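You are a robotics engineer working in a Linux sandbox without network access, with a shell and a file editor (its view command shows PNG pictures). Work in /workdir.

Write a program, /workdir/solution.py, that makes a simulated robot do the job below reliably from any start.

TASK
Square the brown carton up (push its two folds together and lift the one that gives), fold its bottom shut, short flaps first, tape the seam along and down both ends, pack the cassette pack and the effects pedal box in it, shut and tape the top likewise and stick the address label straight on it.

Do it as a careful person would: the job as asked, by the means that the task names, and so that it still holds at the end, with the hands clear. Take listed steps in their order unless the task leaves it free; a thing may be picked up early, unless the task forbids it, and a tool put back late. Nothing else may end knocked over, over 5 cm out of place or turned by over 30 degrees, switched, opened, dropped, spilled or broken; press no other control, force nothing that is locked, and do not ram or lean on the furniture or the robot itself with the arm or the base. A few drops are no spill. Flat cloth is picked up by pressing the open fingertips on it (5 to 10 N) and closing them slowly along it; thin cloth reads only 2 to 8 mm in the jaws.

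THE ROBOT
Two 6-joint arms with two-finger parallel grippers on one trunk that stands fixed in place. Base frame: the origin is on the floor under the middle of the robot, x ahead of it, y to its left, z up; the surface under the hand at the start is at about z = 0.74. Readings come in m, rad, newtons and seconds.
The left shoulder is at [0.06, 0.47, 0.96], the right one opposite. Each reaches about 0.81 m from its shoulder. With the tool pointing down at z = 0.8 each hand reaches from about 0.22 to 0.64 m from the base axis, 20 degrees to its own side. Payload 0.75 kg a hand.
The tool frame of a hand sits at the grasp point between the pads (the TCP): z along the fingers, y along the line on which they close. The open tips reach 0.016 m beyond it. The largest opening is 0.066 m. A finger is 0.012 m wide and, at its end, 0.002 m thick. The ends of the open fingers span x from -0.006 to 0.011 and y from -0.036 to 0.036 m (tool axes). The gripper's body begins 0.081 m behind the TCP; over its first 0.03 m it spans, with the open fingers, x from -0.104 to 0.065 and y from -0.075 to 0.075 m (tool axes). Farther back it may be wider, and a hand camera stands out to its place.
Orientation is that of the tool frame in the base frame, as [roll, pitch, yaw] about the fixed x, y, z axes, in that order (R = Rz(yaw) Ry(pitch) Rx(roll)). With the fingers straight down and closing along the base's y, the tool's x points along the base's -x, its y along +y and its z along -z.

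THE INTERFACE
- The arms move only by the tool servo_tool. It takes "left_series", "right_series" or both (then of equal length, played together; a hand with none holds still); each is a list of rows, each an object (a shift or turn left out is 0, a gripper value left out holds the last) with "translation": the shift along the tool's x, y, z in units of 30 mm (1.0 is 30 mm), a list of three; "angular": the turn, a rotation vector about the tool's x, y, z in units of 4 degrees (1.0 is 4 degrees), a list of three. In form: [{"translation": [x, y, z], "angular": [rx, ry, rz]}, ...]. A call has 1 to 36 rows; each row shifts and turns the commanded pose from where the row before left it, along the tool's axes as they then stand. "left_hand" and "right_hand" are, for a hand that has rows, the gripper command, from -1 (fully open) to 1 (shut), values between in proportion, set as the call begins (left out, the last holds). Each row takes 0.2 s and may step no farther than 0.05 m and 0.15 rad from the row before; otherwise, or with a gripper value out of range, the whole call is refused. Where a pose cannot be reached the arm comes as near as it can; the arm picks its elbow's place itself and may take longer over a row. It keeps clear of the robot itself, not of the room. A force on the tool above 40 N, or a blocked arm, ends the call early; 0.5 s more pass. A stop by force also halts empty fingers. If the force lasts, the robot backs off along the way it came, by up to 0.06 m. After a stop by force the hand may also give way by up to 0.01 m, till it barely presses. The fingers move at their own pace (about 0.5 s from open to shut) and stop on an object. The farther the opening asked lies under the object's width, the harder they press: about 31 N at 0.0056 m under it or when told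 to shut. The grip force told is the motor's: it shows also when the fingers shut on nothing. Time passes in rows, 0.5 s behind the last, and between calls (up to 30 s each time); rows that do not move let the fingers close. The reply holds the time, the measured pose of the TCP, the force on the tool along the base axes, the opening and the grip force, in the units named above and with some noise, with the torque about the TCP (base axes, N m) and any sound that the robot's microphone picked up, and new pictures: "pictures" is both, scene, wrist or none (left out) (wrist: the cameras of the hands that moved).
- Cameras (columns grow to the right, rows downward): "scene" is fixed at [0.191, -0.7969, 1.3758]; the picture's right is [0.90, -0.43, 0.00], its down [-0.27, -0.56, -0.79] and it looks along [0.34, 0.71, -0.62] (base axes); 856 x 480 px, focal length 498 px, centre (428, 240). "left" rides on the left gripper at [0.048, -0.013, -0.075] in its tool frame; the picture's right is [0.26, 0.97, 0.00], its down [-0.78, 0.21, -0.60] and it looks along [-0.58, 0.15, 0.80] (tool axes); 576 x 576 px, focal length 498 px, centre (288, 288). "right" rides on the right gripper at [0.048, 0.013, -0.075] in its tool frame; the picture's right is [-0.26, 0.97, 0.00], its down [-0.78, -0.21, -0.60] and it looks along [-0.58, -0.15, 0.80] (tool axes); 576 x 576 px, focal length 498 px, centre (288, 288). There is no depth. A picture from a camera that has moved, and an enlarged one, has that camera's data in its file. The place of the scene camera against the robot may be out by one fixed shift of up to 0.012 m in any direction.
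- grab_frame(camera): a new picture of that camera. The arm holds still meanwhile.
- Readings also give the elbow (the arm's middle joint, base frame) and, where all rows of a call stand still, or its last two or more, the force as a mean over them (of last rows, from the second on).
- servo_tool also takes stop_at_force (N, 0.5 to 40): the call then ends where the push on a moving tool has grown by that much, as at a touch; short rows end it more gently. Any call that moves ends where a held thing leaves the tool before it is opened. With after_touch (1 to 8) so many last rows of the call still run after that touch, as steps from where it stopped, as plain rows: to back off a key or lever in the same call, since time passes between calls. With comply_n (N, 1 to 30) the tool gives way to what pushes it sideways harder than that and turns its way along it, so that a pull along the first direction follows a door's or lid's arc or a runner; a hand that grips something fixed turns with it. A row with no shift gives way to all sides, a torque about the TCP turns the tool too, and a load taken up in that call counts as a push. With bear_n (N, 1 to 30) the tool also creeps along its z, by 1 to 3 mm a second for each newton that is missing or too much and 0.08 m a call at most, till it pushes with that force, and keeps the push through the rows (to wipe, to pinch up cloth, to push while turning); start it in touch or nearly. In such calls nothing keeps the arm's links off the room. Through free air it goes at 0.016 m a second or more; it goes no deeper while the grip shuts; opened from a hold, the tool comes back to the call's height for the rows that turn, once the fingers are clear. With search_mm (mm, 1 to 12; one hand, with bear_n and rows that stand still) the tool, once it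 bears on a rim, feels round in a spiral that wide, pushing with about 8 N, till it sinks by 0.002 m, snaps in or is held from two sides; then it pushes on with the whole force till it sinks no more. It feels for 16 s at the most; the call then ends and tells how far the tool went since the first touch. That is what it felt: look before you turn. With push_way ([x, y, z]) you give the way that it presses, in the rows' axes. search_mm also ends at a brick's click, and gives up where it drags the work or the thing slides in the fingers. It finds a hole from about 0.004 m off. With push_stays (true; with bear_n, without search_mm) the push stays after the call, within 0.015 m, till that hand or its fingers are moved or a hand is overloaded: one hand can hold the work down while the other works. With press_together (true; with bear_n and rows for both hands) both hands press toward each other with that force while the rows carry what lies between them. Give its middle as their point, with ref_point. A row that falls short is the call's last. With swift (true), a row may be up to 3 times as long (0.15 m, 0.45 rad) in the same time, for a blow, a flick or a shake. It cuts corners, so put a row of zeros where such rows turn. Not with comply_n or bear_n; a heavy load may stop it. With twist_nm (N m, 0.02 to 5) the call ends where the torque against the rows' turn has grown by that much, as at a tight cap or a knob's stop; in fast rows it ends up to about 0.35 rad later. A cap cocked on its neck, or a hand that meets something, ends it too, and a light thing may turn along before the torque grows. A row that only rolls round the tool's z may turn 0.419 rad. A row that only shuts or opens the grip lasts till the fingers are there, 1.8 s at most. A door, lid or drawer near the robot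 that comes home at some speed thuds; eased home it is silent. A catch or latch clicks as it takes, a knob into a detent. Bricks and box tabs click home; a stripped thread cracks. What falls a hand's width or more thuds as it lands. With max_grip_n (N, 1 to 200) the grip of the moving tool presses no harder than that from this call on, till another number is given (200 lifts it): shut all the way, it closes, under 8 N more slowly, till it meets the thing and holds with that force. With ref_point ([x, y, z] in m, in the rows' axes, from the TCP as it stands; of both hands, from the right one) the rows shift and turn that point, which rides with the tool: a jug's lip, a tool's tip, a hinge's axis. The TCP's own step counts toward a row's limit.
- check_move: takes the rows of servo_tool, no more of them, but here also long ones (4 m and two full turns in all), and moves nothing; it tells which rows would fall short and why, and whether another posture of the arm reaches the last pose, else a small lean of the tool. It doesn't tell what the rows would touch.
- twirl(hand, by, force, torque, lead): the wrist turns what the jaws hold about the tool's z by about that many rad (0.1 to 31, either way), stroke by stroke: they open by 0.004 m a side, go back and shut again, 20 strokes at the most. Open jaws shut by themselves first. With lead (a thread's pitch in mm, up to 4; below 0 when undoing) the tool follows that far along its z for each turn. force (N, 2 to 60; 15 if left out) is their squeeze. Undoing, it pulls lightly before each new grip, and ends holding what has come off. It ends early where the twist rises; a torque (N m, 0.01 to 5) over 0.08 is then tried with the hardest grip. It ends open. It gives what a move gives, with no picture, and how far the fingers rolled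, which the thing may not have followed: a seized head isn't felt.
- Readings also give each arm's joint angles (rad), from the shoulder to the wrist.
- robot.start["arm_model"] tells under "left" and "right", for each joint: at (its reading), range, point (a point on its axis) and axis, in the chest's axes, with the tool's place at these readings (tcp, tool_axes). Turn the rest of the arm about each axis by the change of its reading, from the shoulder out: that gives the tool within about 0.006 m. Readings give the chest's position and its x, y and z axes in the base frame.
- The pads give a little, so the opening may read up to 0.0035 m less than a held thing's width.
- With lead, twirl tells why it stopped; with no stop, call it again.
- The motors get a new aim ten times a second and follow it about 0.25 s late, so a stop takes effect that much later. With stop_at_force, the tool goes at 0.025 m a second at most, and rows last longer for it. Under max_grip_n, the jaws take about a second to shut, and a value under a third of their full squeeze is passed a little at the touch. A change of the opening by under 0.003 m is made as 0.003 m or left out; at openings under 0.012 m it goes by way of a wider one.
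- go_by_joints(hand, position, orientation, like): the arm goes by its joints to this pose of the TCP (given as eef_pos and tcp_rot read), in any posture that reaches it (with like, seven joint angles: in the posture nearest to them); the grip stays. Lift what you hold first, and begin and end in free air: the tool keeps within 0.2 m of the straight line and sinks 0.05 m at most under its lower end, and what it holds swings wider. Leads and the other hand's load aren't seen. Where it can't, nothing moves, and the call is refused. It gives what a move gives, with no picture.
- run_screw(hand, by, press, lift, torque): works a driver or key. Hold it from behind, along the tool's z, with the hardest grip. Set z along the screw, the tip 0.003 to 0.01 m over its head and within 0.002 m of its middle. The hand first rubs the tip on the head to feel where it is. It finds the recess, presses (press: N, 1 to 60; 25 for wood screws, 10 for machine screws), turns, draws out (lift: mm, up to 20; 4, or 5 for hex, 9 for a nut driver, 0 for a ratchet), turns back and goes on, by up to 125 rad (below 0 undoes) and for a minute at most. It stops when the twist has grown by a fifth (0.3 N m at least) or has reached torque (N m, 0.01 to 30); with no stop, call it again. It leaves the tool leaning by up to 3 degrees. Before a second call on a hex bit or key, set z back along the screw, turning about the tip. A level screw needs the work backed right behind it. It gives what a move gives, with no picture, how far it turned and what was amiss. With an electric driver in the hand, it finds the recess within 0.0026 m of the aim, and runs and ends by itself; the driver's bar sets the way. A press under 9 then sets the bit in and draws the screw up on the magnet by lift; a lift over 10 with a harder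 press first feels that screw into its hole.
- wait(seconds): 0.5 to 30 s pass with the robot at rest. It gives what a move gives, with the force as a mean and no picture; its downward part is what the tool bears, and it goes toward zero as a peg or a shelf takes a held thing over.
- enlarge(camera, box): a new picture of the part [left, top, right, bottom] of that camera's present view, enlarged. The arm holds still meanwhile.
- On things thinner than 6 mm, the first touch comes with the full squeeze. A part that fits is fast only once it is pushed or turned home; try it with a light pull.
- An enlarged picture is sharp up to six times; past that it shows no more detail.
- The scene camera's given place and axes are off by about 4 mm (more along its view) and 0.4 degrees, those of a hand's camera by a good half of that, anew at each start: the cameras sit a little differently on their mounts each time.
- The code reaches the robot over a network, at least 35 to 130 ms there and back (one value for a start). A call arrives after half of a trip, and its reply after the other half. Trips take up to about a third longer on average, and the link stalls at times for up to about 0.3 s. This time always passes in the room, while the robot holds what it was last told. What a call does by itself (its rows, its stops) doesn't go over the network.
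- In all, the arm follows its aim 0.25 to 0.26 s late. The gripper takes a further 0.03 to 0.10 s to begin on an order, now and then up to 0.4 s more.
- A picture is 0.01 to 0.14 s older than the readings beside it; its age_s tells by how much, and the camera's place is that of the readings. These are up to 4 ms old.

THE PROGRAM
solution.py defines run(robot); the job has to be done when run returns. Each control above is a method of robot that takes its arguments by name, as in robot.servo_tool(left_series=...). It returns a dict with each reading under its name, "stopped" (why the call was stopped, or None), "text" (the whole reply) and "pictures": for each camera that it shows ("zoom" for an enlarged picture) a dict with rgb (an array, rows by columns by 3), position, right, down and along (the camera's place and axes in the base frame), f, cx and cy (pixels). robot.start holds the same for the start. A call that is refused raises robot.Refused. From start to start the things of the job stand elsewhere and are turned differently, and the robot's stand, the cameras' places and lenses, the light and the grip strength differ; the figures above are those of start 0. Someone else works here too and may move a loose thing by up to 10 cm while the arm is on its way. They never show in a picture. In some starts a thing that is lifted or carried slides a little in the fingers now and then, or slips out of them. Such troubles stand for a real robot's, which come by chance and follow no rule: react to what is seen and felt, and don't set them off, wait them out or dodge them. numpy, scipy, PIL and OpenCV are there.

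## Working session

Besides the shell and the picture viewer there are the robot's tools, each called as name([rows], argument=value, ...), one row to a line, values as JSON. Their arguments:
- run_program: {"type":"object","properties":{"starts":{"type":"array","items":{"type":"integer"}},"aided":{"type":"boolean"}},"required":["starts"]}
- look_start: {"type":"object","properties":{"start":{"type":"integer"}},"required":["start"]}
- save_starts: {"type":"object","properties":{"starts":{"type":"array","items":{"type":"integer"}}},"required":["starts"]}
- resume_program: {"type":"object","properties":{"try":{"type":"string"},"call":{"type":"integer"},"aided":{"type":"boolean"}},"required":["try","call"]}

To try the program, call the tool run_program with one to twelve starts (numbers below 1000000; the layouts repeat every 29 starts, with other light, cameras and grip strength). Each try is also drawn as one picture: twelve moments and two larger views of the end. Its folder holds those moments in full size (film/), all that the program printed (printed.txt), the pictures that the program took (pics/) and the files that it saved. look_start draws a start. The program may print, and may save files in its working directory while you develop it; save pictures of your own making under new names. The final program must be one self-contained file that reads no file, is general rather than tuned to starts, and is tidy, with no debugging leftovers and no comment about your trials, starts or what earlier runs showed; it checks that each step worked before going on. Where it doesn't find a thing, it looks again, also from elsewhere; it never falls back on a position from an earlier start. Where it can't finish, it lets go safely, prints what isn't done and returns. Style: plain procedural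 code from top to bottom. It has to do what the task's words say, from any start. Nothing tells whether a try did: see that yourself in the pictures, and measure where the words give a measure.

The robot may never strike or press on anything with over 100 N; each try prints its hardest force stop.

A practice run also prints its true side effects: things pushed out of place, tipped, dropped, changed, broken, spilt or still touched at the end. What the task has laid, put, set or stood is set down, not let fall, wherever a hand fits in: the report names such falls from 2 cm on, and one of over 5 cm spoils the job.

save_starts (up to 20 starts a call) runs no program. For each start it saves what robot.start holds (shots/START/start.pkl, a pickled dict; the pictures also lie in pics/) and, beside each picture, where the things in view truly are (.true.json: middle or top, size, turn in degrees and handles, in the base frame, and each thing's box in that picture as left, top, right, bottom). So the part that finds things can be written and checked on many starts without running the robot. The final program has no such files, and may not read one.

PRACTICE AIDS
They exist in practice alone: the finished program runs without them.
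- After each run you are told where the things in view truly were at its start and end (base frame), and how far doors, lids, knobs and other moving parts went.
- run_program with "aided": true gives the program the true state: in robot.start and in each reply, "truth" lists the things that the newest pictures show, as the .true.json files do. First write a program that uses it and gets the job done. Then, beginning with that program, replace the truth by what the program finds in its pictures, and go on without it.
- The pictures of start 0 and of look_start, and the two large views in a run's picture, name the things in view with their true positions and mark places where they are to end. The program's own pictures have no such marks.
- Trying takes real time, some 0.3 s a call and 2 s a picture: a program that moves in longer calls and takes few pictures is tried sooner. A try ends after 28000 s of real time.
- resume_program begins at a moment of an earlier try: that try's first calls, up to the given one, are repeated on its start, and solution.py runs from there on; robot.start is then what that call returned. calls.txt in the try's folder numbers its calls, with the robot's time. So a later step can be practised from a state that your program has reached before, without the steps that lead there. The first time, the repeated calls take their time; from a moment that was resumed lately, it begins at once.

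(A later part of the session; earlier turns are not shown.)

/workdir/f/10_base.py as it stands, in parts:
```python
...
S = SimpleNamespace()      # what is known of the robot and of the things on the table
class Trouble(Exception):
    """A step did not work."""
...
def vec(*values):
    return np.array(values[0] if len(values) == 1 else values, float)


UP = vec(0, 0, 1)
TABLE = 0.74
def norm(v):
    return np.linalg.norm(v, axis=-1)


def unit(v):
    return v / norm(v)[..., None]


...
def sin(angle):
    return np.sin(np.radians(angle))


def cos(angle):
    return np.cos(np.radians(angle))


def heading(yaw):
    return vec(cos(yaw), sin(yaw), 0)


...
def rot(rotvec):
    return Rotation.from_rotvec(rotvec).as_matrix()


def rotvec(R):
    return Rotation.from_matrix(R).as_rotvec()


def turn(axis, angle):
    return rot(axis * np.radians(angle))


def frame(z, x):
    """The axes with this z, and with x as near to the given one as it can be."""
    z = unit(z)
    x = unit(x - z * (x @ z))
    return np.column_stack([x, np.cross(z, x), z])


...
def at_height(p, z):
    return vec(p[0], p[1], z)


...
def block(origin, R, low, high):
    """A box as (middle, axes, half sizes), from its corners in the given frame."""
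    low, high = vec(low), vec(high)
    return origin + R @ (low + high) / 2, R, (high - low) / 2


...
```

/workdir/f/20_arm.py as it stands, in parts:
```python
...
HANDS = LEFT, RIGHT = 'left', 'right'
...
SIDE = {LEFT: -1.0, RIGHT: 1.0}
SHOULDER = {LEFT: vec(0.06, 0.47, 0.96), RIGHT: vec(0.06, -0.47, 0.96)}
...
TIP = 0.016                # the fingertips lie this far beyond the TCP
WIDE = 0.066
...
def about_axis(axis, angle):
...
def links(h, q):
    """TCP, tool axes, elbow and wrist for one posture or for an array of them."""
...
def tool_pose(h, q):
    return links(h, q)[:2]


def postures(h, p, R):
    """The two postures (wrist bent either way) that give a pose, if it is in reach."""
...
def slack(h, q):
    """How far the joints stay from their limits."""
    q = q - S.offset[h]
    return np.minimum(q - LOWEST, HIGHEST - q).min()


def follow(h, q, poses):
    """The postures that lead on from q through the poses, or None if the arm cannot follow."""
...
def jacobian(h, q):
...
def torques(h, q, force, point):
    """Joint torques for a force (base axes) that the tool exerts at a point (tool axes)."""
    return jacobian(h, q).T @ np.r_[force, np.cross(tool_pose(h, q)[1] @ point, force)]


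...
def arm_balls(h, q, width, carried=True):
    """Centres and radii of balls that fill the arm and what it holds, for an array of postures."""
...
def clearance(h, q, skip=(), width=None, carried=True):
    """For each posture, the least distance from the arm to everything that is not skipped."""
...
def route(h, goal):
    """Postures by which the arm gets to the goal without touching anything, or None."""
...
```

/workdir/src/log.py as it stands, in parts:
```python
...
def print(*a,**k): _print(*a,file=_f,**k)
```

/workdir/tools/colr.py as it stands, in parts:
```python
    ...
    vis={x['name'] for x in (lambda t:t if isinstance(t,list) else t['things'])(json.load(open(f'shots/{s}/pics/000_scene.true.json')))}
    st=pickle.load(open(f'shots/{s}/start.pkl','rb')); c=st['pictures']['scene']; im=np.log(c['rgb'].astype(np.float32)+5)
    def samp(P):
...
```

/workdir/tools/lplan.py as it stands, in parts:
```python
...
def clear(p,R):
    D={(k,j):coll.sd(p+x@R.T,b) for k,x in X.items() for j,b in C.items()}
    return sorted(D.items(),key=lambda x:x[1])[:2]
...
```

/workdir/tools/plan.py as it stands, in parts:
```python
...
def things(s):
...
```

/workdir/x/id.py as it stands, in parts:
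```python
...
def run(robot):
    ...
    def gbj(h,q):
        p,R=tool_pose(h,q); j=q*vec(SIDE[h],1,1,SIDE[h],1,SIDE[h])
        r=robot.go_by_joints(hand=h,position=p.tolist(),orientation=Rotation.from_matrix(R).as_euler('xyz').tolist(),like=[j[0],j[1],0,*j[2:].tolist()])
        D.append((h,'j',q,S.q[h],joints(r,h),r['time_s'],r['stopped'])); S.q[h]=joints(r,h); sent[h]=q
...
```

```bash
cd /workdir; cat > f/25_move.py <<'E'
# ---------------------------------------------------------------- moving
# A pose is (position, axes) or (position, axes, force that the hand is to exert).

PLAY = vec(2.4, 8.2, 6.8, 2.7, 3.8, 3.5) / 1000      # how far friction keeps each joint behind its aim
SAG = vec(0, 3.6, 1.9, 12.5, 4.8, 20) / 1000         # give per N m of the arm's own weight
STIFFNESS = vec(260, 285, 300, 48, 90, 12)
NO_FORCE = np.zeros(3)


def joint_signs(h):
    return vec(SIDE[h], 1, 1, SIDE[h], 1, SIDE[h])


def read_pose(h):
    return vec(S.reply[h + '_eef_pos']), Rotation.from_euler('xyz', S.reply[h + '_tcp_rot']).as_matrix()


def take_readings(reply):
    """Notes where the arms are. The coarse joint readings are refined with the pose reading."""
    S.reply = reply
    for h in HANDS:
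        q = vec(reply[h + '_joint angles'])[[0, 1, 3, 4, 5, 6]] * joint_signs(h)
        (p, R), (p0, R0), J = read_pose(h), tool_pose(h, q), jacobian(h, q)
        miss = np.r_[p - p0, rotvec(R @ R0.T)]
        S.q[h] = q + J.T @ np.linalg.solve(J @ J.T + np.diag([0.003] * 3 + [0.1] * 3), miss) + S.offset[h]
        S.width[h] = reply[h + '_width']


def where(h):
    return tool_pose(h, S.q[h])


def aim(h):
    return tool_pose(h, S.goal[h])


def aim_here(h):
    """Starts afresh from where the arm has got to."""
    S.goal[h], S.sent[h], S.force[h] = S.q[h], read_pose(h), NO_FORCE
    S.way[h], S.trim[h], S.bend[h] = np.zeros(6), np.zeros(6), np.zeros(6)


def command(h, q, force):
    """The posture to ask for, so that the soft joints rest at q while the hand exerts the force."""
    elbow, wrist = links(h, q)[2:]
    outward = heading(np.degrees(q[0]))
    upper, fore = (elbow - SHOULDER[h]) @ outward, (wrist - elbow) @ outward
    own = torques(h, q, UP * 7.85, vec(-0.008, 0, -0.11)) - vec(0, 10.8 * upper + 3.4 * fore, 3.4 * fore, 0, 0, 0)
    push = torques(h, q, force, S.contact[h])
    load = torques(h, q, UP * S.load[h][0], S.load[h][1])
    bend = push / STIFFNESS
    S.way[h] = np.clip(S.way[h] + (q - S.goal[h] + 0.15 * (bend - S.bend[h])) / 0.0015, -1, 1)
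    S.goal[h], S.bend[h], S.force[h] = q, bend, force
    play = PLAY + vec(0, 0.00155 * abs(own + push + load)[1], 0, 0, 0, 0)
    return q - S.offset[h] + S.trim[h] + SAG * own + bend + load / STIFFNESS + play * S.way[h]


def line(a, b, step, spin, count=1):
    """The poses after a, up to b, at most a step and a spin (degrees) apart."""
    (p, R, F), (p2, R2, F2) = (*a, NO_FORCE)[:3], (*b, NO_FORCE)[:3]
    w = rotvec(R.T @ R2)
    count = int(np.ceil(max(count, norm(p2 - p) / step, np.degrees(norm(w)) / spin, norm(F2 - F) / 2.5)))
    return [(p + (p2 - p) * t, R @ rot(w * t), F + (F2 - F) * t) for t in np.arange(1, count + 1) / count]


def through(poses, step=0.02, spin=6):
    return [pose for a, b in zip(poses, poses[1:]) for pose in line(a, b, step, spin)]


def path(h, *poses, step=0.02, spin=6):
    """The rows from the hand's present aim through the poses."""
    return through([(*aim(h), S.force[h]), *poses], step, spin)


def check_stop(hands, may_slip):
    stopped = S.reply['stopped']
    if stopped or 'out of reach' in S.reply['text']:
        for h in hands:
            aim_here(h)
        if not (may_slip and stopped and 'left the tool' in stopped):
            raise Trouble(f'a move of the {" and the ".join(hands)} hand was cut short')
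    return bool(stopped)


def play(paths, grips=None, may_slip=False):
    """Plays lists of poses, one list a hand, together. grips gives openings to go to."""
    count = max(len(poses) for poses in paths.values())
    paths = {h: poses + poses[-1:] * (count - len(poses)) for h, poses in paths.items()}
    plans = {h: follow(h, S.goal[h], poses) for h, poses in paths.items()}
    if any(plan is None for plan in plans.values()):
        raise Trouble('a pose is out of reach')
    rows = {h: [] for h in paths}
    for k in range(count):
        sent = {h: tool_pose(h, command(h, plans[h][k], (*paths[h][k], NO_FORCE)[2])) for h in paths}
        parts = max(len(line(S.sent[h], sent[h], 0.048, 8.3)) for h in paths)
        for h in paths:
            for p2, R2, _ in line(S.sent[h], sent[h], 0.048, 8.3, parts):
                p, R = S.sent[h]
                rows[h].append({'translation': (R.T @ (p2 - p) / 0.03).tolist(),
                                'angular': (np.degrees(rotvec(R.T @ R2)) / 4).tolist()})
                S.sent[h] = p2, R2
    hands = {h + '_hand': float(np.clip(1 - 2 * width / WIDE, -1, 1)) for h, width in (grips or {}).items()}
    for k in range(0, len(rows[h]), 36):
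        take_readings(S.robot.servo_tool(**{h + '_series': rows[h][k:k + 36] for h in paths}, **hands))
        if check_stop(list(paths), may_slip):
            return


def move(h, *poses, step=0.02, spin=6, grip=None, may_slip=False):
    play({h: path(h, *poses, step=step, spin=spin)}, None if grip is None else {h: grip}, may_slip)


def shift(h, by, step=0.02, grip=None):
    p, R = aim(h)
    move(h, (p + by, R), step=step, grip=grip)


def grip(h, width):
    play({h: [(*aim(h), S.force[h])] * 2}, {h: width})


def press(h, force):
    move(h, (*aim(h), force))


def lag(h):
    return aim(h)[0] - where(h)[0]


def settle(h, tolerance=0.0015):
    """In free air: corrects what friction has left of the last move."""
    play({h: [aim(h)] * 2})
    for _ in range(3):
        if norm(lag(h)) < tolerance:
            return
        miss = S.goal[h] - S.q[h]
        S.trim[h] = S.trim[h] + np.where(miss * S.way[h] > 0, np.clip(miss, -0.015, 0.015), 0)
        S.way[h] = np.where(np.abs(miss) > 0.002, np.sign(miss), S.way[h])
        play({h: [aim(h)] * 4})


def pause(seconds):
    take_readings(S.robot.wait(seconds=seconds))


def travel(h, goal):
    """Takes the arm to a posture through free air."""
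    way = route(h, goal)
    if way is None:
        raise Trouble(f'there is no free way for the {h} arm')
    for end in way:
        start = S.q[h]
        aim_here(h)
        for q in np.linspace(start, end, 2 + int(np.max(np.abs(end - start) / vec(0.9, 0.7, 0.8, 2, 1.5, 3))))[1:]:
            asked = command(h, q, NO_FORCE)
            p, R = S.sent[h] = tool_pose(h, asked)
            like = np.insert(asked * joint_signs(h), 2, 0).tolist()
            try:
                take_readings(S.robot.go_by_joints(hand=h, position=p.tolist(), like=like,
                                                   orientation=Rotation.from_matrix(R).as_euler('xyz').tolist()))
            except S.robot.Refused:
                aim_here(h)
                raise Trouble(f'the {h} arm would not take a posture')
            check_stop([h], False)


def plans(h, poses):
    """The arrays of postures, one for each way of bending the wrist, that lead through the poses."""
    rows = [poses[0]] + through(poses, 0.03, 8)
    found = [follow(h, q, rows) for q in postures(h, *poses[0][:2])]
    return [q for q in found if q is not None and np.abs(np.diff(q, axis=0)).max(initial=0) < 0.6]


def ease(h, plan):
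    """How far a plan stays from the joint limits and from the stretched wrist."""
    return min(slack(h, plan), np.abs(plan[:, 4]).min() + 0.15, 0.35)


def approach(h, *poses, grip_to=None):
    """Travels to the first pose, in a posture from which the hand can go on through the others."""
    options = plans(h, poses)
    if not options:
        raise Trouble(f'a place is out of reach of the {h} hand')
    if grip_to is not None:
        grip(h, grip_to)
    travel(h, max(options, key=lambda q: ease(h, q) - 0.02 * np.abs(q[0] - S.q[h]).sum())[0])


def take_up(h, balls=(), weight=0.0, middle=NO_FORCE):
    """Notes what the hand carries (in tool axes), or that it carries nothing."""
    S.carried[h], S.load[h], S.contact[h] = vec(balls).reshape(-1, 4), (weight, middle), vec(0, 0, TIP)


def in_tool(h, balls):
    p, R = where(h)
    return np.column_stack([(balls[:, :3] - p) @ R, balls[:, 3]])


E
cat > f/30_see.py <<'E'
# ---------------------------------------------------------------- seeing

SCENE = 'scene'


def mount(h):
    """Where a hand's camera sits, in tool axes."""
    s = SIDE[h]
    return vec(0.048, 0.013 * s, -0.075), frame(vec(-0.579, -0.153 * s, 0.801), vec(-0.255 * s, 0.967, 0))


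def view_of(picture, camera):
    """A picture with its camera's pose as the robot reports it."""
    R = frame(vec(picture['along']), vec(picture['right']))
    return SimpleNamespace(rgb=picture['rgb'], camera=camera, p=vec(picture['position']), R=R, f=picture['f'],
                           middle=vec(picture['cx'], picture['cy']) - 0.5,
                           q={h: S.q[h] - S.offset[h] for h in HANDS}, width=dict(S.width))


def true_pose(view, offset, errors):
    """The camera's real pose, given the joint offsets and the errors of the cameras' mounts."""
    error = errors[view.camera]
    p, R = view.p + view.R @ error[:3], view.R @ rot(error[3:])
    if view.camera == SCENE:
        return p, R
    q = view.q[view.camera]
    (a, b), (Ra, Rb) = tool_pose(view.camera, vec(q, q + offset[view.camera]))
    return b + Rb @ Ra.T @ (p - a), Rb @ Ra.T @ R


def corrected(view):
    p, R = true_pose(view, S.offset, S.camera_error)
    return SimpleNamespace(**{**vars(view), 'p': p, 'R': R})


def raw_view(camera):
    return view_of(S.robot.grab_frame(camera=camera)['pictures'][camera], camera)


def picture(camera):
    return corrected(raw_view(camera))


def raw_close_up(point, radius):
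    """An enlarged scene picture that shows a ball of this radius."""
    scene = corrected(S.scene)
    size = vec(scene.rgb.shape[1::-1])
    half = np.minimum(size / size[1] * radius * scene.f / ((point - scene.p) @ scene.R[:, 2]), size / 2)
    middle = np.clip(project(scene, point), half, size - half)
    box = [int(round(x)) for x in np.r_[middle - half, middle + half]]
    return view_of(S.robot.enlarge(camera=SCENE, box=box)['pictures']['zoom'], SCENE)


def close_up(point, radius):
    return corrected(raw_close_up(point, radius))


def project(view, points):
    d = (points - view.p) @ view.R
    return view.middle + view.f * d[..., :2] / np.maximum(d[..., 2:], 0.01)


def inside(view, pixels, margin=2):
    return ((pixels > margin) & (pixels < vec(view.rgb.shape[1::-1]) - margin - 1)).all(-1)


def sample(image, pixels):
    """The image's values at an array of pixel positions."""
    flat = pixels.reshape(-1, 2).astype(np.float32)
    padded = np.resize(flat, (len(flat) // 1000 + 1, 1000, 2))
    values = cv2.remap(image, padded, None, cv2.INTER_LINEAR, borderMode=cv2.BORDER_REPLICATE)
    return values.reshape(-1, *image.shape[2:])[:len(flat)].reshape(pixels.shape[:-1] + image.shape[2:])


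def behind_balls(eye, points, centres, radii):
    """Which points are hidden from the eye by the balls."""
    rays, centres = unit(points - eye), centres - eye
    along = rays @ centres.T
    return (((centres ** 2).sum(-1) - along ** 2 < radii ** 2) & (along > 0)
            & (along < norm(points - eye)[:, None])).any(1)


def behind_arms(view, points):
    hidden = np.zeros(len(points), bool)
    for h in HANDS:
        centres, radii = arm_balls(h, (view.q[h] + S.offset[h])[None], view.width[h], carried=False)
        apart = norm(centres[0] - view.p) > radii + 0.012
        hidden |= behind_balls(view.p, points, centres[0][apart], radii[apart] * 1.1 + 0.002)
    return hidden


def looking(h, eye, target, roll):
    """The tool pose that puts the hand's camera at the eye, turned toward the target."""
    along = unit(target - eye)
    p, R = mount(h)
    R = frame(along, turn(along, roll) @ np.cross(along, vec(0.6, 0.1, 0.8))) @ R.T
    return eye - R @ p, R


def tints(rgb):
    """Redness, yellowness and brightness, all as logarithms."""
    r, g, b = np.moveaxis(np.log(cv2.GaussianBlur(rgb.astype(np.float32), (0, 0), 0.8) + 5), -1, 0)
    return np.dstack([r - g, g - b, g])


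def ramp(x, zero, one):
    return np.clip((x - zero) / (one - zero), 0, 1)


def placed(points, poses):
    """The points of a thing that stands at (x, y, yaw), for one pose or an array of them."""
    poses = vec(poses)
    R = about_axis(2, np.radians(poses[..., 2]))
    return points @ np.swapaxes(R, -1, -2) + (poses * vec(1, 1, 0))[..., None, :]


def grid(*axes):
    return vec(list(product(*axes)))


def scan(view, likeness, points, weights, low, high, count=30000):
    """The pose (x, y, yaw) in a range at which the weighted points of a thing best match a map."""
    poses, spread = S.rng.uniform(low, high, (count, 3)), vec(0.012, 0.012, 8)
    for _ in range(6):
        pixels = project(view, placed(points, poses))
        scores = (sample(likeness, pixels) * inside(view, pixels)) @ weights
        best = poses[np.argsort(-scores)[:60]]
        poses = np.vstack([best, np.clip(np.repeat(best, 30, 0) + S.rng.normal(0, spread, (1800, 3)), low, high)])
        spread = spread * 0.6
    return best[0], scores.max()


E
cat > f/40_cal.py <<'E'
# ---------------------------------------------------------------- calibration on the leaflet

LEAFLET_WIDTH, LEAFLET_HEIGHT, LEAFLET_SLOPE = 0.42, 0.3, 60


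def leaflet_axes(pose):
    """The middle of the leaflet's foot and its axes: across, up the sheet and out of it."""
    back = heading(pose[2])
    across, up = np.cross(back, UP), back * cos(LEAFLET_SLOPE) + UP * sin(LEAFLET_SLOPE)
    return at_height(pose, TABLE), np.column_stack([across, up, np.cross(across, up)])


def table_tint(view):
    points = grid(np.arange(0.35, 0.7, 0.01), np.arange(-0.7, 0.25, 0.01), [TABLE])
    values = sample(tints(view.rgb), project(view, points))
    return np.median(values[values[:, 1] > np.percentile(values[:, 1], 90) - 0.15], 0)


def find_leaflet(view):
    t = tints(view.rgb) - table_tint(view)
    white = (ramp(t[..., 1], -0.12, -0.22) * ramp(t[..., 2], -0.3, 0.1) - ramp(t[..., 1], -0.15, -0.05)).astype('f4')
    R, edge = leaflet_axes(vec(0, 0, 0))[1], LEAFLET_WIDTH / 2
    across, up = np.linspace(-edge + 0.02, edge - 0.02, 12), [0.02, 0.05, 0.08]
    points, weights = [], []
    for gap in (0.005, 0.02):
        for sign in (1, -1):
            part = np.vstack([grid(across, [sign * gap], [0]), grid([sign * gap - edge, edge - sign * gap], up, [0])])
            points += list(part @ R.T + UP * TABLE)
            weights += [sign / 72] * len(part)
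    pose, score = scan(view, white, vec(points), vec(weights), (0.5, -0.5, -35), (1.0, 0.2, 35))
    if score < 0.35:
        raise Trouble('the leaflet was not found')
    return pose


def note_leaflet(pose):
    foot, R = leaflet_axes(pose)
    edge, level = LEAFLET_WIDTH / 2, turn(UP, pose[2])
    S.things['leaflet'] = [block(foot, R, (-edge, 0, -0.03), (edge, LEAFLET_HEIGHT + 0.01, 0.003)),
                           block(foot, level, (0.13, -edge, 0), (0.2, edge, 0.26))]


def leaflet_views(h, pose, count):
    """Pictures of the leaflet from postures that differ in every joint."""
    foot, R = leaflet_axes(pose)
    options = []
    for _ in range(1500):
        eye = S.rng.uniform((0.25, -0.45, 0.9), (0.58, 0.35, 1.2))
        target = foot + R @ S.rng.uniform((-0.08, 0.07, 0), (0.08, 0.18, 0))
        if 0.2 < norm(target - eye) < 0.55 and unit(eye - target) @ R[:, 2] > 0.55:
            options += [q for q in postures(h, *looking(h, eye, target, S.rng.uniform(0, 360)))
                        if slack(h, q) > 0.15 and abs(q[4]) > 0.15]
    options = vec(options)
    options = options[clearance(h, options) > S.gap]
    scaled = options / options.std(0) * vec(1.5, 1.5, 1.5, 1, 1, 0.7)
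    chosen = [0]
    while len(chosen) < count:
        chosen.append(norm(scaled[:, None] - scaled[chosen]).min(1).argmax())
    views, left = [], list(options[chosen])
    while left:
        q = left.pop(np.argmin([norm(q - S.q[h]) for q in left]))
        if route(h, q) is not None:
            travel(h, q)
            pause(0.6)
            views.append(raw_view(h))
    return views


def leaflet_features(view, pose):
    """Features of the leaflet as seen square on: places on the sheet, rays and descriptors."""
    foot, R = leaflet_axes(pose)
    across, up = np.meshgrid(np.arange(-0.25, 0.25, 0.0007), np.arange(-0.04, 0.34, 0.0007))
    sheet = foot + across[..., None] * R[:, 0] + up[..., None] * R[:, 1]
    pixels = project(view, sheet)
    grey = sample(cv2.cvtColor(view.rgb, cv2.COLOR_RGB2GRAY), pixels)
    grey = cv2.createCLAHE(2.0, (4, 4)).apply(grey)
    keys, descriptors = cv2.SIFT_create(1200).detectAndCompute(grey, inside(view, pixels, 8).astype(np.uint8))
    spots = vec([key.pt for key in keys]).reshape(-1, 2)
    rays = (sample(pixels.astype('f4'), spots) - view.middle) / view.f if keys else spots
    return spots * 0.0007, np.column_stack([rays, np.ones(len(rays))]), descriptors


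def matching_rays(a, b):
    if min(len(a[0]), len(b[0])) < 20:
        return None
    pairs = [(m.queryIdx, m.trainIdx) for m, n in cv2.BFMatcher().knnMatch(a[2], b[2], 2)
             if m.distance < 0.75 * n.distance and norm(a[0][m.queryIdx] - b[0][m.trainIdx]) < 0.15]
    if len(pairs) < 15:
        return None
    i, j = np.transpose(pairs)
    good = cv2.findHomography(a[0][i], b[0][j], cv2.RANSAC, 0.0012)[1][:, 0] > 0
    if good.sum() < max(14, 0.35 * len(pairs)):
        return None
    keep = S.rng.permutation(np.flatnonzero(good))[:40]
    return a[1][i[keep]], b[1][j[keep]]


def solve_calibration(views, pose):
    """Finds the joint offsets and camera errors with which all pictures of the leaflet agree."""
    features = [leaflet_features(view, pose) for view in views]
    links_found = [(i, j, matching_rays(features[i], features[j])) for i, j in combinations(range(len(views)), 2)]
    links_found = [link for link in links_found if link[2] is not None]
    for camera, need in ((LEFT, 8), (RIGHT, 8), (SCENE, 1)):
        if len({k for link in links_found for k in link[:2] if views[k].camera == camera}) < need:
            raise Trouble(f'the {camera} camera saw too little of the leaflet')
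    first, second = (np.concatenate([[link[k]] * len(link[2][0]) for link in links_found]) for k in (0, 1))
    rays_first, rays_second = (np.vstack([link[2][k] for link in links_found]) for k in (0, 1))
    foot, axes = leaflet_axes(pose)
    usual = np.r_[[0.04] * 12, ([0.003] * 3 + [0.004] * 3) * 2, [0.01] * 3, [0.007] * 3, 0.1, 0.1, 0.03]

    def unpack(x):
        x = x * usual
        return {LEFT: x[:6], RIGHT: x[6:12]}, {LEFT: x[12:18], RIGHT: x[18:24], SCENE: x[24:30]}, x[30:]

    def misses(x):
        offset, errors, (a, b, out) = unpack(x)
        p, R = (vec(part) for part in zip(*(true_pose(view, offset, errors) for view in views)))
        normal = axes @ vec(a, b, 1)
        rays = np.einsum('nij,nj->ni', R[first], rays_first)
        points = p[first] + rays * (((foot - p[first]) @ normal + out) / (rays @ normal))[:, None]
        d = np.einsum('nij,ni->nj', R[second], points - p[second])
        return (d[:, :2] / d[:, 2:] - rays_second[:, :2]).ravel() * 500

    x = np.zeros(len(usual))
    for scale in (30, 5, 1.5):
        weights = 0.15 / np.sqrt(1 + (misses(x) / scale) ** 2)
        x = least_squares(lambda y: np.r_[misses(y) * weights, y], x, max_nfev=8).x
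    if np.median(np.abs(misses(x))) > 1.5:
        raise Trouble('the pictures of the leaflet do not agree')
    return unpack(x)[:2]


def calibrate():
    S.scene = raw_view(SCENE)
    pose = find_leaflet(S.scene)
    note_leaflet(pose)
    foot, R = leaflet_axes(pose)
    views = [S.scene, raw_close_up(foot + R[:, 1] * 0.1, 0.17)]
    for attempt in range(2):
        for h in HANDS:
            views += leaflet_views(h, pose, 12)
            park(h)
        try:
            S.offset, S.camera_error = solve_calibration(views, pose)
            break
        except Trouble:
            if attempt:
                raise
    take_readings(S.reply)
    for h in HANDS:
        aim_here(h)
        park(h)
    note_leaflet(find_leaflet(corrected(S.scene)))


def park(h):
    """Takes the arm aside, where it hides the least of the table from the scene camera."""
    if h not in S.rest:
        table = grid(np.arange(0.28, 0.8, 0.04), np.arange(-0.64, 0.34, 0.04), [TABLE + 0.04])
        options = [vec(-SIDE[h] * out, back, 1.75, 0, 1.35 - back, 0) for out in (-0.2, 0, 0.3, 0.6, 0.9)
                   for back in (-0.3, -0.1, 0.1)]

        def hides(q):
            centres, radii = arm_balls(h, q[None], WIDE)
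            return behind_balls(S.scene.p, table, centres[0], radii + 0.015).sum() + 4 * abs(q[0]) + abs(q[1] + 0.1)
        S.rest[h] = min(options, key=hides)
    if norm(S.q[h] - S.rest[h]) > 0.05:
        travel(h, S.rest[h])


def wake(robot):
    vars(S).clear()
    S.robot, S.rng = robot, np.random.default_rng(0)
    for name in 'q width goal sent force way trim bend carried load contact rest'.split():
        setattr(S, name, {})
    S.offset = {h: np.zeros(6) for h in HANDS}
    S.camera_error = {camera: np.zeros(6) for camera in (SCENE, LEFT, RIGHT)}
    S.things = {'unseen': [block(np.zeros(3), np.eye(3), (0.2, -0.9, 0), (1.1, 0.45, 0.82))],
                'wall': [block(np.zeros(3), np.eye(3), (0.95, -2, 0), (2, 2, 2))]}
    S.gap = 0.04
    take_readings(robot.start)
    S.scene = view_of(robot.start['pictures'][SCENE], SCENE)
    for h in HANDS:
        take_up(h)
        aim_here(h)
    for h in HANDS:
        park(h)


E
python3 - <<'E'
import glob,pickle,json
exec(''.join(open(f).read() for f in sorted(glob.glob('/workdir/f/*.py'))))
np.set_printoptions(precision=3,suppress=True,linewidth=200)
class F:
    Refused=Exception
    def go_by_joints(s,hand,like,position,orientation): s.n+=1; s.start.update({hand+'_joint angles':like,hand+'_eef_pos':position,hand+'_tcp_rot':orientation}); return s.start
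for s in range(29):
    f=F(); f.n=0; f.start=pickle.load(open(f'/workdir/shots/{s}/start.pkl','rb')); wake(f); p=find_leaflet(S.scene)
    T={}
    for g in glob.glob(f'/workdir/shots/{s}/pics/*.true.json'):
        t=json.load(open(g))
        for x in (t if isinstance(t,list) else t.get('things',t)): T[x['name']]=x
    t=T.get('carton leaflet'); print(s,f.n,p,t and (vec(t['centre'])-heading(t['yaw']+90)*0.0965,t['yaw']+90),where(LEFT)[0],where(RIGHT)[0]) if t or s%5==0 else print(s,p,end='; ')
E
```

```text
0 3 [ 0.745 -0.224  2.359] None [0.395 0.47  1.051] [ 0.325 -0.417  1.107]
1 [ 0.701 -0.085 -6.973]; 2 [ 0.787 -0.14   0.29 ]; 3 2 [  0.665  -0.161 -15.482] (array([ 0.663, -0.154,  0.873]), -15.0) [0.395 0.47  1.051] [ 0.33  -0.47   1.107]
4 [ 0.758 -0.247 -5.661]; 5 3 [ 0.802 -0.188  4.909] None [0.395 0.471 1.051] [ 0.33  -0.471  1.107]
6 [ 0.733 -0.227  0.211]; 7 [ 0.788 -0.132  1.624]; 8 [ 0.731 -0.277  7.677]; 9 [ 0.79  -0.13   0.272]; 10 3 [ 0.729 -0.234  5.136] None [0.395 0.471 1.051] [ 0.33  -0.471  1.107]
11 [ 0.79  -0.128 -0.3  ]; 12 [ 0.659 -0.192  5.977]; 13 4 [ 0.639 -0.235 -0.065] (array([ 0.637, -0.23 ,  0.873]), 0.0) [0.395 0.471 1.051] [ 0.318 -0.551  1.107]
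14 [ 0.687 -0.1   14.574]; 15 3 [ 0.813 -0.158 -6.667] None [0.395 0.47  1.051] [ 0.33  -0.47   1.107]
16 [ 0.726 -0.135 -6.197]; 17 [ 0.701 -0.101 10.599]; 18 [ 0.78  -0.231  0.975]; 19 [ 0.78  -0.201 -1.924]; 20 2 [ 0.665 -0.339  8.504] (array([ 0.64 , -0.309,  0.873]), 8.0) [0.395 0.471 1.051] [ 0.395 -0.47   1.051]
21 [ 0.711 -0.148  0.364]; 22 [ 0.735 -0.204 -2.195]; 23 [ 0.688 -0.158  4.14 ]; 24 [ 0.684 -0.225 -0.259]; 25 3 [  0.781  -0.166 -13.756] None [0.395 0.471 1.051] [ 0.33  -0.47   1.107]
26 [ 0.699 -0.166  2.592]; 27 3 [  0.667  -0.084 -16.272] (array([ 0.667, -0.087,  0.873]), -16.0) [0.395 0.471 1.051] [ 0.33  -0.471  1.107]
28 [ 0.693 -0.211 10.414]; 
```

```bash
cd /workdir; cat > x/dev.py <<'E'
# ======== development wrapper
import pickle,base64,traceback,time,sys
np.set_printoptions(precision=3,suppress=True,linewidth=220)
D=SimpleNamespace(n=0,T={},Tn={},last={},depth=0,pics=0)
_log=open('log.txt','w',buffering=1); _v=open('verbose.txt','w',buffering=1)
def log(*a): print(f'[{D.n}]',*a,file=_log); print(f'[{D.n}]',*a,file=_v)
def vlog(*a): print(f'[{D.n}]',*a,file=_v)
def state():
    d={k:v for k,v in vars(S).items() if k not in ('robot',)}
    if 'reply' in d: d['reply']={k:v for k,v in d['reply'].items() if k not in ('pictures','truth','arm_model')}
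    if 'scene' in d: d['scene']=SimpleNamespace(**{**vars(d['scene']),'rgb':None})
    return d
def restore(d,robot):
    vars(S).clear(); vars(S).update(d); S.robot=robot; S.scene.rgb=np.zeros((480,856,3),np.uint8)
class Proxy:
    def __init__(s,robot): s.rb=robot; s.start=robot.start; s.Refused=robot.Refused; s.f=open('rec.pkl','wb'); s.note(robot.start)
    def note(s,r):
        if r.get('truth'):
            D.last={t['name']:t for t in r['truth']}; D.T.update(D.last); D.Tn.update({k:D.n for k in D.last})
    def __getattr__(s,name):
        f=getattr(s.rb,name)
        def g(**k):
            D.n+=1; r=f(**k); s.note(r)
            rr={a:b for a,b in r.items() if a!='pictures'}; rr['pictures']={a:{**b,'rgb':cv2.imencode('.png',b['rgb'],[cv2.IMWRITE_PNG_COMPRESSION,1])[1]} for a,b in (r.get('pictures') or {}).items()}
            pickle.dump(('reply',D.n,name,rr),s.f); s.f.flush()
            ex=[l for l in r['text'].split('\n') if l.startswith('heard') or 'out of reach' in l]
            if ex or r.get('stopped'): log('  !!',name,(r.get('stopped') or '')[:110],[x[:130] for x in ex])
            return r
        return g
def _snap(name):
    f=globals()[name]
    def g(*a,**k):
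        try: pickle.dump(('call',D.n,name,pickle.dumps((a,k,state(),D.T))),S.robot.f)
        except Exception as e: pickle.dump(('call',D.n,name,pickle.dumps(((),{},state(),D.T))),S.robot.f)
        S.robot.f.flush(); quiet=name in QUIET
        (vlog if quiet else log)(' '*D.depth+'>',name,*[x for x in a if isinstance(x,(str,int,float))]); D.depth+=1
        try: r=f(*a,**k)
        except Trouble as e:
            if not getattr(e,'seen',0): e.seen=1; log(' '*D.depth+'TROUBLE',e,[x.name+':'+str(x.lineno) for x in traceback.extract_tb(e.__traceback__) if x.name!='g'])
            raise
        finally: D.depth-=1
        if name in AFTER: r=AFTER[name](r,*a,**k)
        return r
    globals()[name]=g
_play=play
def play(paths,*a,**k):
    try: return _play(paths,*a,**k)
    finally:
        fr=[x for x in traceback.extract_stack()[:-1] if x.name not in ('move','grip','press','shift','g')][-1]
        for h in paths: vlog('   ',fr.name,fr.lineno,h[0],where(h)[0],'lag',(lag(h)*1000).round(1),'F',S.force[h].round(0),vec(S.reply[h+'_contact_force']).round(0),'w',round(S.width[h]*1000,1))
QUIET=set(); AFTER={}; TRACE=[]
E
cat > x/dev2.py <<'E'
for _n in TRACE:
    if _n in globals(): _snap(_n)
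_run=globals().get('dev_run') or run
def run(robot):
    t=time.process_time(); p=Proxy(robot)
    if RESUME:
        D.n,blob=pickle.loads(base64.b64decode(RESUME)); D.args,_,d,D.T=pickle.loads(blob); restore(d,p)
    try: _run(p)
    except Exception: log(traceback.format_exc()[-1200:])
    try: pickle.dump(('call',D.n,'END',pickle.dumps(((),{},state(),D.T))),p.f); p.f.flush()
    except Exception: pass
    log('END cpu',round(time.process_time()-t))
E
cat > b.py <<'E'
#!/usr/bin/env python3
# b.py [-r RUN NAME[:k]] extra files   |   b.py final
import sys,glob,pickle,base64,py_compile
a=sys.argv[1:]; s=''.join(open(f).read() for f in sorted(glob.glob('/workdir/f/*.py')))
def records(run):
    f=open(glob.glob(f'/workdir/runs/{run}*')[0]+'/rec.pkl','rb')
    try:
        while True: yield pickle.load(f)
    except EOFError: pass
if a!=['final']:
    res=''
    if a and a[0]=='-r':
        name,k=(a[2].split(':')+['0'])[:2]; got=[x for x in records(a[1]) if x[0]=='call' and x[2]==name][int(k)]
        res=base64.b64encode(pickle.dumps((got[1],got[3]))).decode(); print('resume at call',got[1]); a=a[3:]
    s+=open('/workdir/x/dev.py').read()+open('/workdir/x/hooks.py').read()+''.join(open('/workdir/'+f).read() for f in a)+f'RESUME={res!r}\n'+open('/workdir/x/dev2.py').read()
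open('/workdir/solution.py','w').write(s.rstrip('\n')+'\n'); py_compile.compile('/workdir/solution.py',doraise=True)
E
chmod +x b.py; cat > x/hooks.py <<'E'
TRACE=['calibrate','solve_calibration','find_leaflet']
def _cal(r,*a): log('  off',np.degrees(r[0][LEFT]).round(2),np.degrees(r[0][RIGHT]).round(2)); log('  cam',*[(np.r_[v[:3]*1000,np.degrees(v[3:])]).round(1) for v in r[1].values()]); return r
AFTER['solve_calibration']=_cal
E
cat > x/c1.py <<'E'
def dev_run(robot):
    wake(robot); calibrate(); picture(SCENE)
    for n in ('brown carton','address label','cassette pack','effects pedal box','red tape gun'):
        if n not in D.T: continue
        t=D.T[n]; c=vec(t['centre'])+(heading(t['yaw'])*0.075 if n=='brown carton' else 0); close_up(c,0.24 if n in('brown carton','red tape gun') else 0.12)
        for h in HANDS:
            opts=[q for k in range(300) for q in postures(h,*looking(h,c+unit(S.rng.normal(0,0.5,3)*vec(1,1,0)+UP)*0.3,c,S.rng.uniform(0,360))) if slack(h,q)>0.2 and clearance(h,q)[0]>0.05]
            if opts and (n!='brown carton' or 1) and not (h==RIGHT and n in ('cassette pack','effects pedal box')):
                grip(h,WIDE); travel(h,min(opts,key=lambda q:norm(q-S.q[h]))); settle(h); log(n,h,'lag',lag(h)*1000); picture(h); park(h)
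E
./b.py x/c1.py
```

```text
(no output)
```

run_program(starts=[9,20,0,16], aided=true)

```text
start 9: the program ran to its end; ended at 68 s after 56 calls; force stops 0; side effects: none; picture: runs/092_start9/film.png
truly, at the start (base frame, m): brown carton middle [0.49, -0.055, 0.742], turned -90.0 degrees; cassette pack middle [0.548, 0.108, 0.775], turned 164.0 degrees; brown carton inside top [0.445, -0.055, 0.818], turned -90.0 degrees; effects pedal box middle [0.387, 0.18, 0.764], turned -94.0 degrees; address label middle [0.62, 0.24, 0.815], turned -90.0 degrees; brown carton back bottom flap middle [0.401, -0.205, 0.751], turned to 0.0 degrees (shut 90.0, open 0.0); brown carton front bottom flap middle [0.401, -0.055, 0.742], turned to 0.0 degrees (shut 90.0, open 0.0); brown carton back wall middle [0.49, -0.205, 0.751], turned to 178.0 degrees (shut 90.0, open 0.0); brown carton left bottom flap middle [0.405, -0.025, 0.748], turned to 0.0 degrees (shut 90.0, open 0.0); brown carton left wall middle [0.49, -0.025, 0.748], turned to 2.0 degrees (shut 90.0, open 0.0); brown carton back top flap middle [0.579, -0.205, 0.751], turned to 0.0 degrees (shut 90.0, open 0.0); brown carton front top flap middle [0.579, -0.055, 0.742], turned to 0.0 degrees (shut 90.0, open 0.0); brown carton left top flap middle [0.575, -0.025, 0.748], turned to 0.0 degrees (shut 90.0, open 0.0); label feeder middle [0.646, 0.24, 0.777], turned -90.0 degrees; red tape gun middle [0.529, -0.486, 0.769], turned 10.0 degrees
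truly, at the end (base frame, m): cassette pack middle [0.548, 0.108, 0.775], turned 164.0 degrees; brown carton inside top [0.445, -0.055, 0.818], turned -90.0 degrees; effects pedal box middle [0.387, 0.18, 0.764], turned -94.0 degrees; address label middle [0.62, 0.24, 0.815], turned -90.0 degrees; red tape gun middle [0.529, -0.486, 0.769], turned 10.0 degrees; brown carton back top flap middle [0.579, -0.205, 0.751], turned to 0.0 degrees (shut 90.0, open 0.0); brown carton back wall middle [0.49, -0.205, 0.751], turned to 178.0 degrees (shut 90.0, open 0.0); brown carton back bottom flap middle [0.401, -0.205, 0.751], turned to 0.0 degrees (shut 90.0, open 0.0); carton leaflet middle [0.884, -0.13, 0.873], turned -90.0 degrees; brown carton front top flap middle [0.579, -0.055, 0.742], turned to 0.0 degrees (shut 90.0, open 0.0); label feeder middle [0.646, 0.24, 0.777], turned -90.0 degrees; brown carton left top flap middle [0.575, -0.025, 0.748], turned to 0.0 degrees (shut 90.0, open 0.0)
truly, parts that move: brown carton back bottom flap turns from 90 (shut) to 0 (open) degrees: 0 at the start, 0 to 0 on the way, 0 at the end; brown carton front bottom flap turns from 90 (shut) to 0 (open) degrees: 0 at the start, 0 to 0 on the way, 0 at the end; brown carton back wall turns from 90 (shut) to 0 (open) degrees: 178 at the start, 178 to 178 on the way, 178 at the end; brown carton left bottom flap turns from 90 (shut) to 0 (open) degrees: 0 at the start, 0 to 0 on the way, 0 at the end; brown carton left wall turns from 90 (shut) to 0 (open) degrees: 2 at the start, 2 to 2 on the way, 2 at the end; brown carton back top flap turns from 90 (shut) to 0 (open) degrees: 0 at the start, 0 to 0 on the way, 0 at the end; brown carton front top flap turns from 90 (shut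) to 0 (open) degrees: 0 at the start, 0 to 0 on the way, 0 at the end; brown carton left top flap turns from 90 (shut) to 0 (open) degrees: 0 at the start, 0 to 0 on the way, 0 at the end

start 20: the program ran to its end; ended at 29 s after 24 calls; force stops 0; side effects: none; picture: runs/092_start20/film.png
truly, at the start (base frame, m): brown carton middle [0.41, -0.121, 0.742], turned -75.0 degrees; cassette pack middle [0.416, 0.067, 0.775], turned -4.0 degrees; brown carton inside top [0.367, -0.133, 0.818], turned -75.0 degrees; effects pedal box middle [0.382, 0.193, 0.764], turned 47.0 degrees; address label middle [0.561, 0.03, 0.815], turned -85.0 degrees; brown carton back bottom flap middle [0.363, -0.289, 0.751], turned to 0.0 degrees (shut 90.0, open 0.0); brown carton back wall middle [0.449, -0.266, 0.751], turned to 178.0 degrees (shut 90.0, open 0.0); brown carton front bottom flap middle [0.324, -0.144, 0.742], turned to 0.0 degrees (shut 90.0, open 0.0); brown carton left bottom flap middle [0.32, -0.114, 0.748], turned to 0.0 degrees (shut 90.0, open 0.0); brown carton left wall middle [0.402, -0.092, 0.748], turned to 2.0 degrees (shut 90.0, open 0.0); brown carton back top flap middle [0.535, -0.243, 0.751], turned to 0.0 degrees (shut 90.0, open 0.0); brown carton front top flap middle [0.496, -0.098, 0.742], turned to 0.0 degrees (shut 90.0, open 0.0); brown carton left top flap middle [0.484, -0.07, 0.748], turned to 0.0 degrees (shut 90.0, open 0.0); label feeder middle [0.586, 0.032, 0.777], turned -85.0 degrees; red tape gun middle [0.43, -0.551, 0.769], turned 8.0 degrees; carton leaflet middle [0.736, -0.296, 0.873], turned -82.0 degrees
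truly, at the end (base frame, m): brown carton middle [0.41, -0.121, 0.742], turned -75.0 degrees; cassette pack middle [0.416, 0.067, 0.775], turned -4.0 degrees; brown carton inside top [0.367, -0.133, 0.818], turned -75.0 degrees; effects pedal box middle [0.382, 0.193, 0.764], turned 47.0 degrees; address label middle [0.561, 0.03, 0.815], turned -85.0 degrees; red tape gun middle [0.43, -0.551, 0.769], turned 8.0 degrees; label feeder middle [0.586, 0.032, 0.777], turned -85.0 degrees; brown carton back bottom flap middle [0.363, -0.289, 0.751], turned to 0.0 degrees (shut 90.0, open 0.0); brown carton right wall middle [0.457, -0.295, 0.744], turned to 2.0 degrees (shut 90.0, open 0.0); brown carton left top flap middle [0.484, -0.07, 0.748], turned to 0.0 degrees (shut 90.0, open 0.0); brown carton front top flap middle [0.496, -0.098, 0.742], turned to 0.0 degrees (shut 90.0, open 0.0); brown carton back wall middle [0.449, -0.266, 0.751], turned to 178.0 degrees (shut 90.0, open 0.0); carton leaflet middle [0.736, -0.296, 0.873], turned -82.0 degrees; brown carton back top flap middle [0.535, -0.243, 0.751], turned to 0.0 degrees (shut 90.0, open 0.0); brown carton left wall middle [0.402, -0.092, 0.748], turned to 2.0 degrees (shut 90.0, open 0.0); brown carton left bottom flap middle [0.32, -0.114, 0.748], turned to 0.0 degrees (shut 90.0, open 0.0)
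truly, parts that move: brown carton back bottom flap turns from 90 (shut) to 0 (open) degrees: 0 at the start, 0 to 0 on the way, 0 at the end; brown carton back wall turns from 90 (shut) to 0 (open) degrees: 178 at the start, 178 to 178 on the way, 178 at the end; brown carton front bottom flap turns from 90 (shut) to 0 (open) degrees: 0 at the start, 0 to 0 on the way, 0 at the end; brown carton left bottom flap turns from 90 (shut) to 0 (open) degrees: 0 at the start, 0 to 0 on the way, 0 at the end; brown carton left wall turns from 90 (shut) to 0 (open) degrees: 2 at the start, 2 to 2 on the way, 2 at the end; brown carton back top flap turns from 90 (shut) to 0 (open) degrees: 0 at the start, 0 to 0 on the way, 0 at the end; brown carton front top flap turns from 90 (shut) to 0 (open) degrees: 0 at the start, 0 to 0 on the way, 0 at the end; brown carton left top flap turns from 90 (shut) to 0 (open) degrees: 0 at the start, 0 to 0 on the way, 0 at the end

start 0: the program ran to its end; ended at 92 s after 77 calls; force stops 0; side effects: none; picture: runs/092_start0/film.png
truly, at the start (base frame, m): brown carton middle [0.459, -0.203, 0.742], turned -56.0 degrees; cassette pack middle [0.473, 0.024, 0.775], turned 75.0 degrees; brown carton inside top [0.422, -0.228, 0.818], turned -56.0 degrees; effects pedal box middle [0.35, 0.133, 0.764], turned -138.0 degrees; address label middle [0.612, 0.03, 0.815], turned -129.0 degrees; brown carton left bottom flap middle [0.372, -0.226, 0.748], turned to 0.0 degrees (shut 90.0, open 0.0); brown carton front bottom flap middle [0.385, -0.253, 0.742], turned to 0.0 degrees (shut 90.0, open 0.0); brown carton left wall middle [0.442, -0.178, 0.748], turned to 2.0 degrees (shut 90.0, open 0.0);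 brown carton left top flap middle [0.512, -0.131, 0.748], turned to 0.0 degrees (shut 90.0, open 0.0); brown carton front top flap middle [0.532, -0.153, 0.742], turned to 0.0 degrees (shut 90.0, open 0.0); brown carton back bottom flap middle [0.47, -0.377, 0.751], turned to 0.0 degrees (shut 90.0, open 0.0); brown carton back wall middle [0.543, -0.327, 0.751], turned to 178.0 degrees (shut 90.0, open 0.0); brown carton right bottom flap middle [0.49, -0.4, 0.744], turned to -0.0 degrees (shut 90.0, open 0.0); brown carton back top flap middle [0.617, -0.277, 0.751], turned to 0.0 degrees (shut 90.0, open 0.0); label feeder middle [0.632, 0.013, 0.777], turned -129.0 degrees
truly, at the end (base frame, m): cassette pack middle [0.473, 0.024, 0.775], turned 75.0 degrees; brown carton inside top [0.422, -0.228, 0.818], turned -56.0 degrees; effects pedal box middle [0.35, 0.133, 0.764], turned -138.0 degrees; address label middle [0.612, 0.03, 0.815], turned -129.0 degrees; brown carton left wall middle [0.442, -0.178, 0.748], turned to 2.0 degrees (shut 90.0, open 0.0); brown carton left top flap middle [0.512, -0.131, 0.748], turned to 0.0 degrees (shut 90.0, open 0.0); brown carton front top flap middle [0.532, -0.153, 0.742], turned to 0.0 degrees (shut 90.0, open 0.0); brown carton left bottom flap middle [0.372, -0.226, 0.748], turned to 0.0 degrees (shut 90.0, open 0.0); brown carton front bottom flap middle [0.385, -0.253, 0.742], turned to 0.0 degrees (shut 90.0, open 0.0); brown carton back wall middle [0.543, -0.327, 0.751], turned to 178.0 degrees (shut 90.0, open 0.0); brown carton back top flap middle [0.617, -0.277, 0.751], turned to 0.0 degrees (shut 90.0, open 0.0); brown carton back bottom flap middle [0.47, -0.377, 0.751], turned to 0.0 degrees (shut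 90.0, open 0.0); label feeder middle [0.632, 0.013, 0.777], turned -129.0 degrees; brown carton right bottom flap middle [0.49, -0.4, 0.744], turned to -0.0 degrees (shut 90.0, open 0.0); carton leaflet middle [0.838, -0.227, 0.873], turned -87.0 degrees
truly, parts that move: brown carton left bottom flap turns from 90 (shut) to 0 (open) degrees: 0 at the start, 0 to 0 on the way, 0 at the end; brown carton front bottom flap turns from 90 (shut) to 0 (open) degrees: 0 at the start, 0 to 0 on the way, 0 at the end; brown carton left wall turns from 90 (shut) to 0 (open) degrees: 2 at the start, 2 to 2 on the way, 2 at the end; brown carton left top flap turns from 90 (shut) to 0 (open) degrees: 0 at the start, 0 to 0 on the way, 0 at the end; brown carton front top flap turns from 90 (shut) to 0 (open) degrees: 0 at the start, 0 to 0 on the way, 0 at the end; brown carton back bottom flap turns from 90 (shut) to 0 (open) degrees: 0 at the start, 0 to 0 on the way, 0 at the end; brown carton back wall turns from 90 (shut) to 0 (open) degrees: 178 at the start, 178 to 178 on the way, 178 at the end; brown carton right bottom flap turns from 90 (shut) to 0 (open) degrees: -0 at the start, -0 to -0 on the way, -0 at the end

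start 16: the program ran to its end; ended at 34 s after 29 calls; force stops 0; side effects: none; picture: runs/092_start16/film.png
truly, at the start (base frame, m): brown carton middle [0.531, -0.17, 0.742], turned -121.0 degrees; cassette pack middle [0.603, 0.186, 0.775], turned -106.0 degrees; brown carton inside top [0.493, -0.147, 0.818], turned -121.0 degrees; effects pedal box middle [0.376, 0.123, 0.764], turned 49.0 degrees; address label middle [0.509, 0.039, 0.815], turned -99.0 degrees; brown carton back bottom flap middle [0.377, -0.252, 0.751], turned to 0.0 degrees (shut 90.0, open 0.0); label feeder middle [0.535, 0.035, 0.777], turned -99.0 degrees; brown carton front bottom flap middle [0.455, -0.124, 0.742], turned to 0.0 degrees (shut 90.0, open 0.0); brown carton left bottom flap middle [0.474, -0.101, 0.748], turned to 0.0 degrees (shut 90.0, open 0.0); brown carton back wall middle [0.453, -0.299, 0.751], turned to 178.0 degrees (shut 90.0, open 0.0); brown carton left wall middle [0.547, -0.145, 0.748], turned to 2.0 degrees (shut 90.0, open 0.0); brown carton back top flap middle [0.529, -0.345, 0.751], turned to 0.0 degrees (shut 90.0, open 0.0); brown carton left top flap middle [0.619, -0.189, 0.748], turned to 0.0 degrees (shut 90.0, open 0.0); brown carton front top flap middle [0.607, -0.217, 0.742], turned to 0.0 degrees (shut 90.0, open 0.0)
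truly, at the end (base frame, m): brown carton middle [0.531, -0.17, 0.742], turned -121.0 degrees; cassette pack middle [0.603, 0.186, 0.775], turned -106.0 degrees; brown carton inside top [0.493, -0.147, 0.818], turned -121.0 degrees; effects pedal box middle [0.376, 0.123, 0.764], turned 49.0 degrees; address label middle [0.509, 0.039, 0.815], turned -99.0 degrees; brown carton left bottom flap middle [0.474, -0.101, 0.748], turned to 0.0 degrees (shut 90.0, open 0.0); brown carton front bottom flap middle [0.455, -0.124, 0.742], turned to 0.0 degrees (shut 90.0, open 0.0); brown carton left wall middle [0.547, -0.145, 0.748], turned to 2.0 degrees (shut 90.0, open 0.0); label feeder middle [0.535, 0.035, 0.777], turned -99.0 degrees; brown carton left top flap middle [0.619, -0.189, 0.748], turned to 0.0 degrees (shut 90.0, open 0.0); brown carton back bottom flap middle [0.377, -0.252, 0.751], turned to 0.0 degrees (shut 90.0, open 0.0); brown carton front top flap middle [0.607, -0.217, 0.742], turned to 0.0 degrees (shut 90.0, open 0.0); brown carton back wall middle [0.453, -0.299, 0.751], turned to 178.0 degrees (shut 90.0, open 0.0); red tape gun middle [0.546, -0.629, 0.769], turned 6.0 degrees; brown carton back top flap middle [0.529, -0.345, 0.751], turned to 0.0 degrees (shut 90.0, open 0.0); carton leaflet middle [0.819, -0.149, 0.873], turned -97.0 degrees
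truly, parts that move: brown carton back bottom flap turns from 90 (shut) to 0 (open) degrees: 0 at the start, 0 to 0 on the way, 0 at the end; brown carton front bottom flap turns from 90 (shut) to 0 (open) degrees: 0 at the start, 0 to 0 on the way, 0 at the end; brown carton left bottom flap turns from 90 (shut) to 0 (open) degrees: 0 at the start, 0 to 0 on the way, 0 at the end; brown carton back wall turns from 90 (shut) to 0 (open) degrees: 178 at the start, 178 to 178 on the way, 178 at the end; brown carton left wall turns from 90 (shut) to 0 (open) degrees: 2 at the start, 2 to 2 on the way, 2 at the end; brown carton back top flap turns from 90 (shut) to 0 (open) degrees: 0 at the start, 0 to 0 on the way, 0 at the end; brown carton left top flap turns from 90 (shut) to 0 (open) degrees: 0 at the start, 0 to 0 on the way, 0 at the end; brown carton front top flap turns from 90 (shut) to 0 (open) degrees: 0 at the start, 0 to 0 on the way, 0 at the end
```

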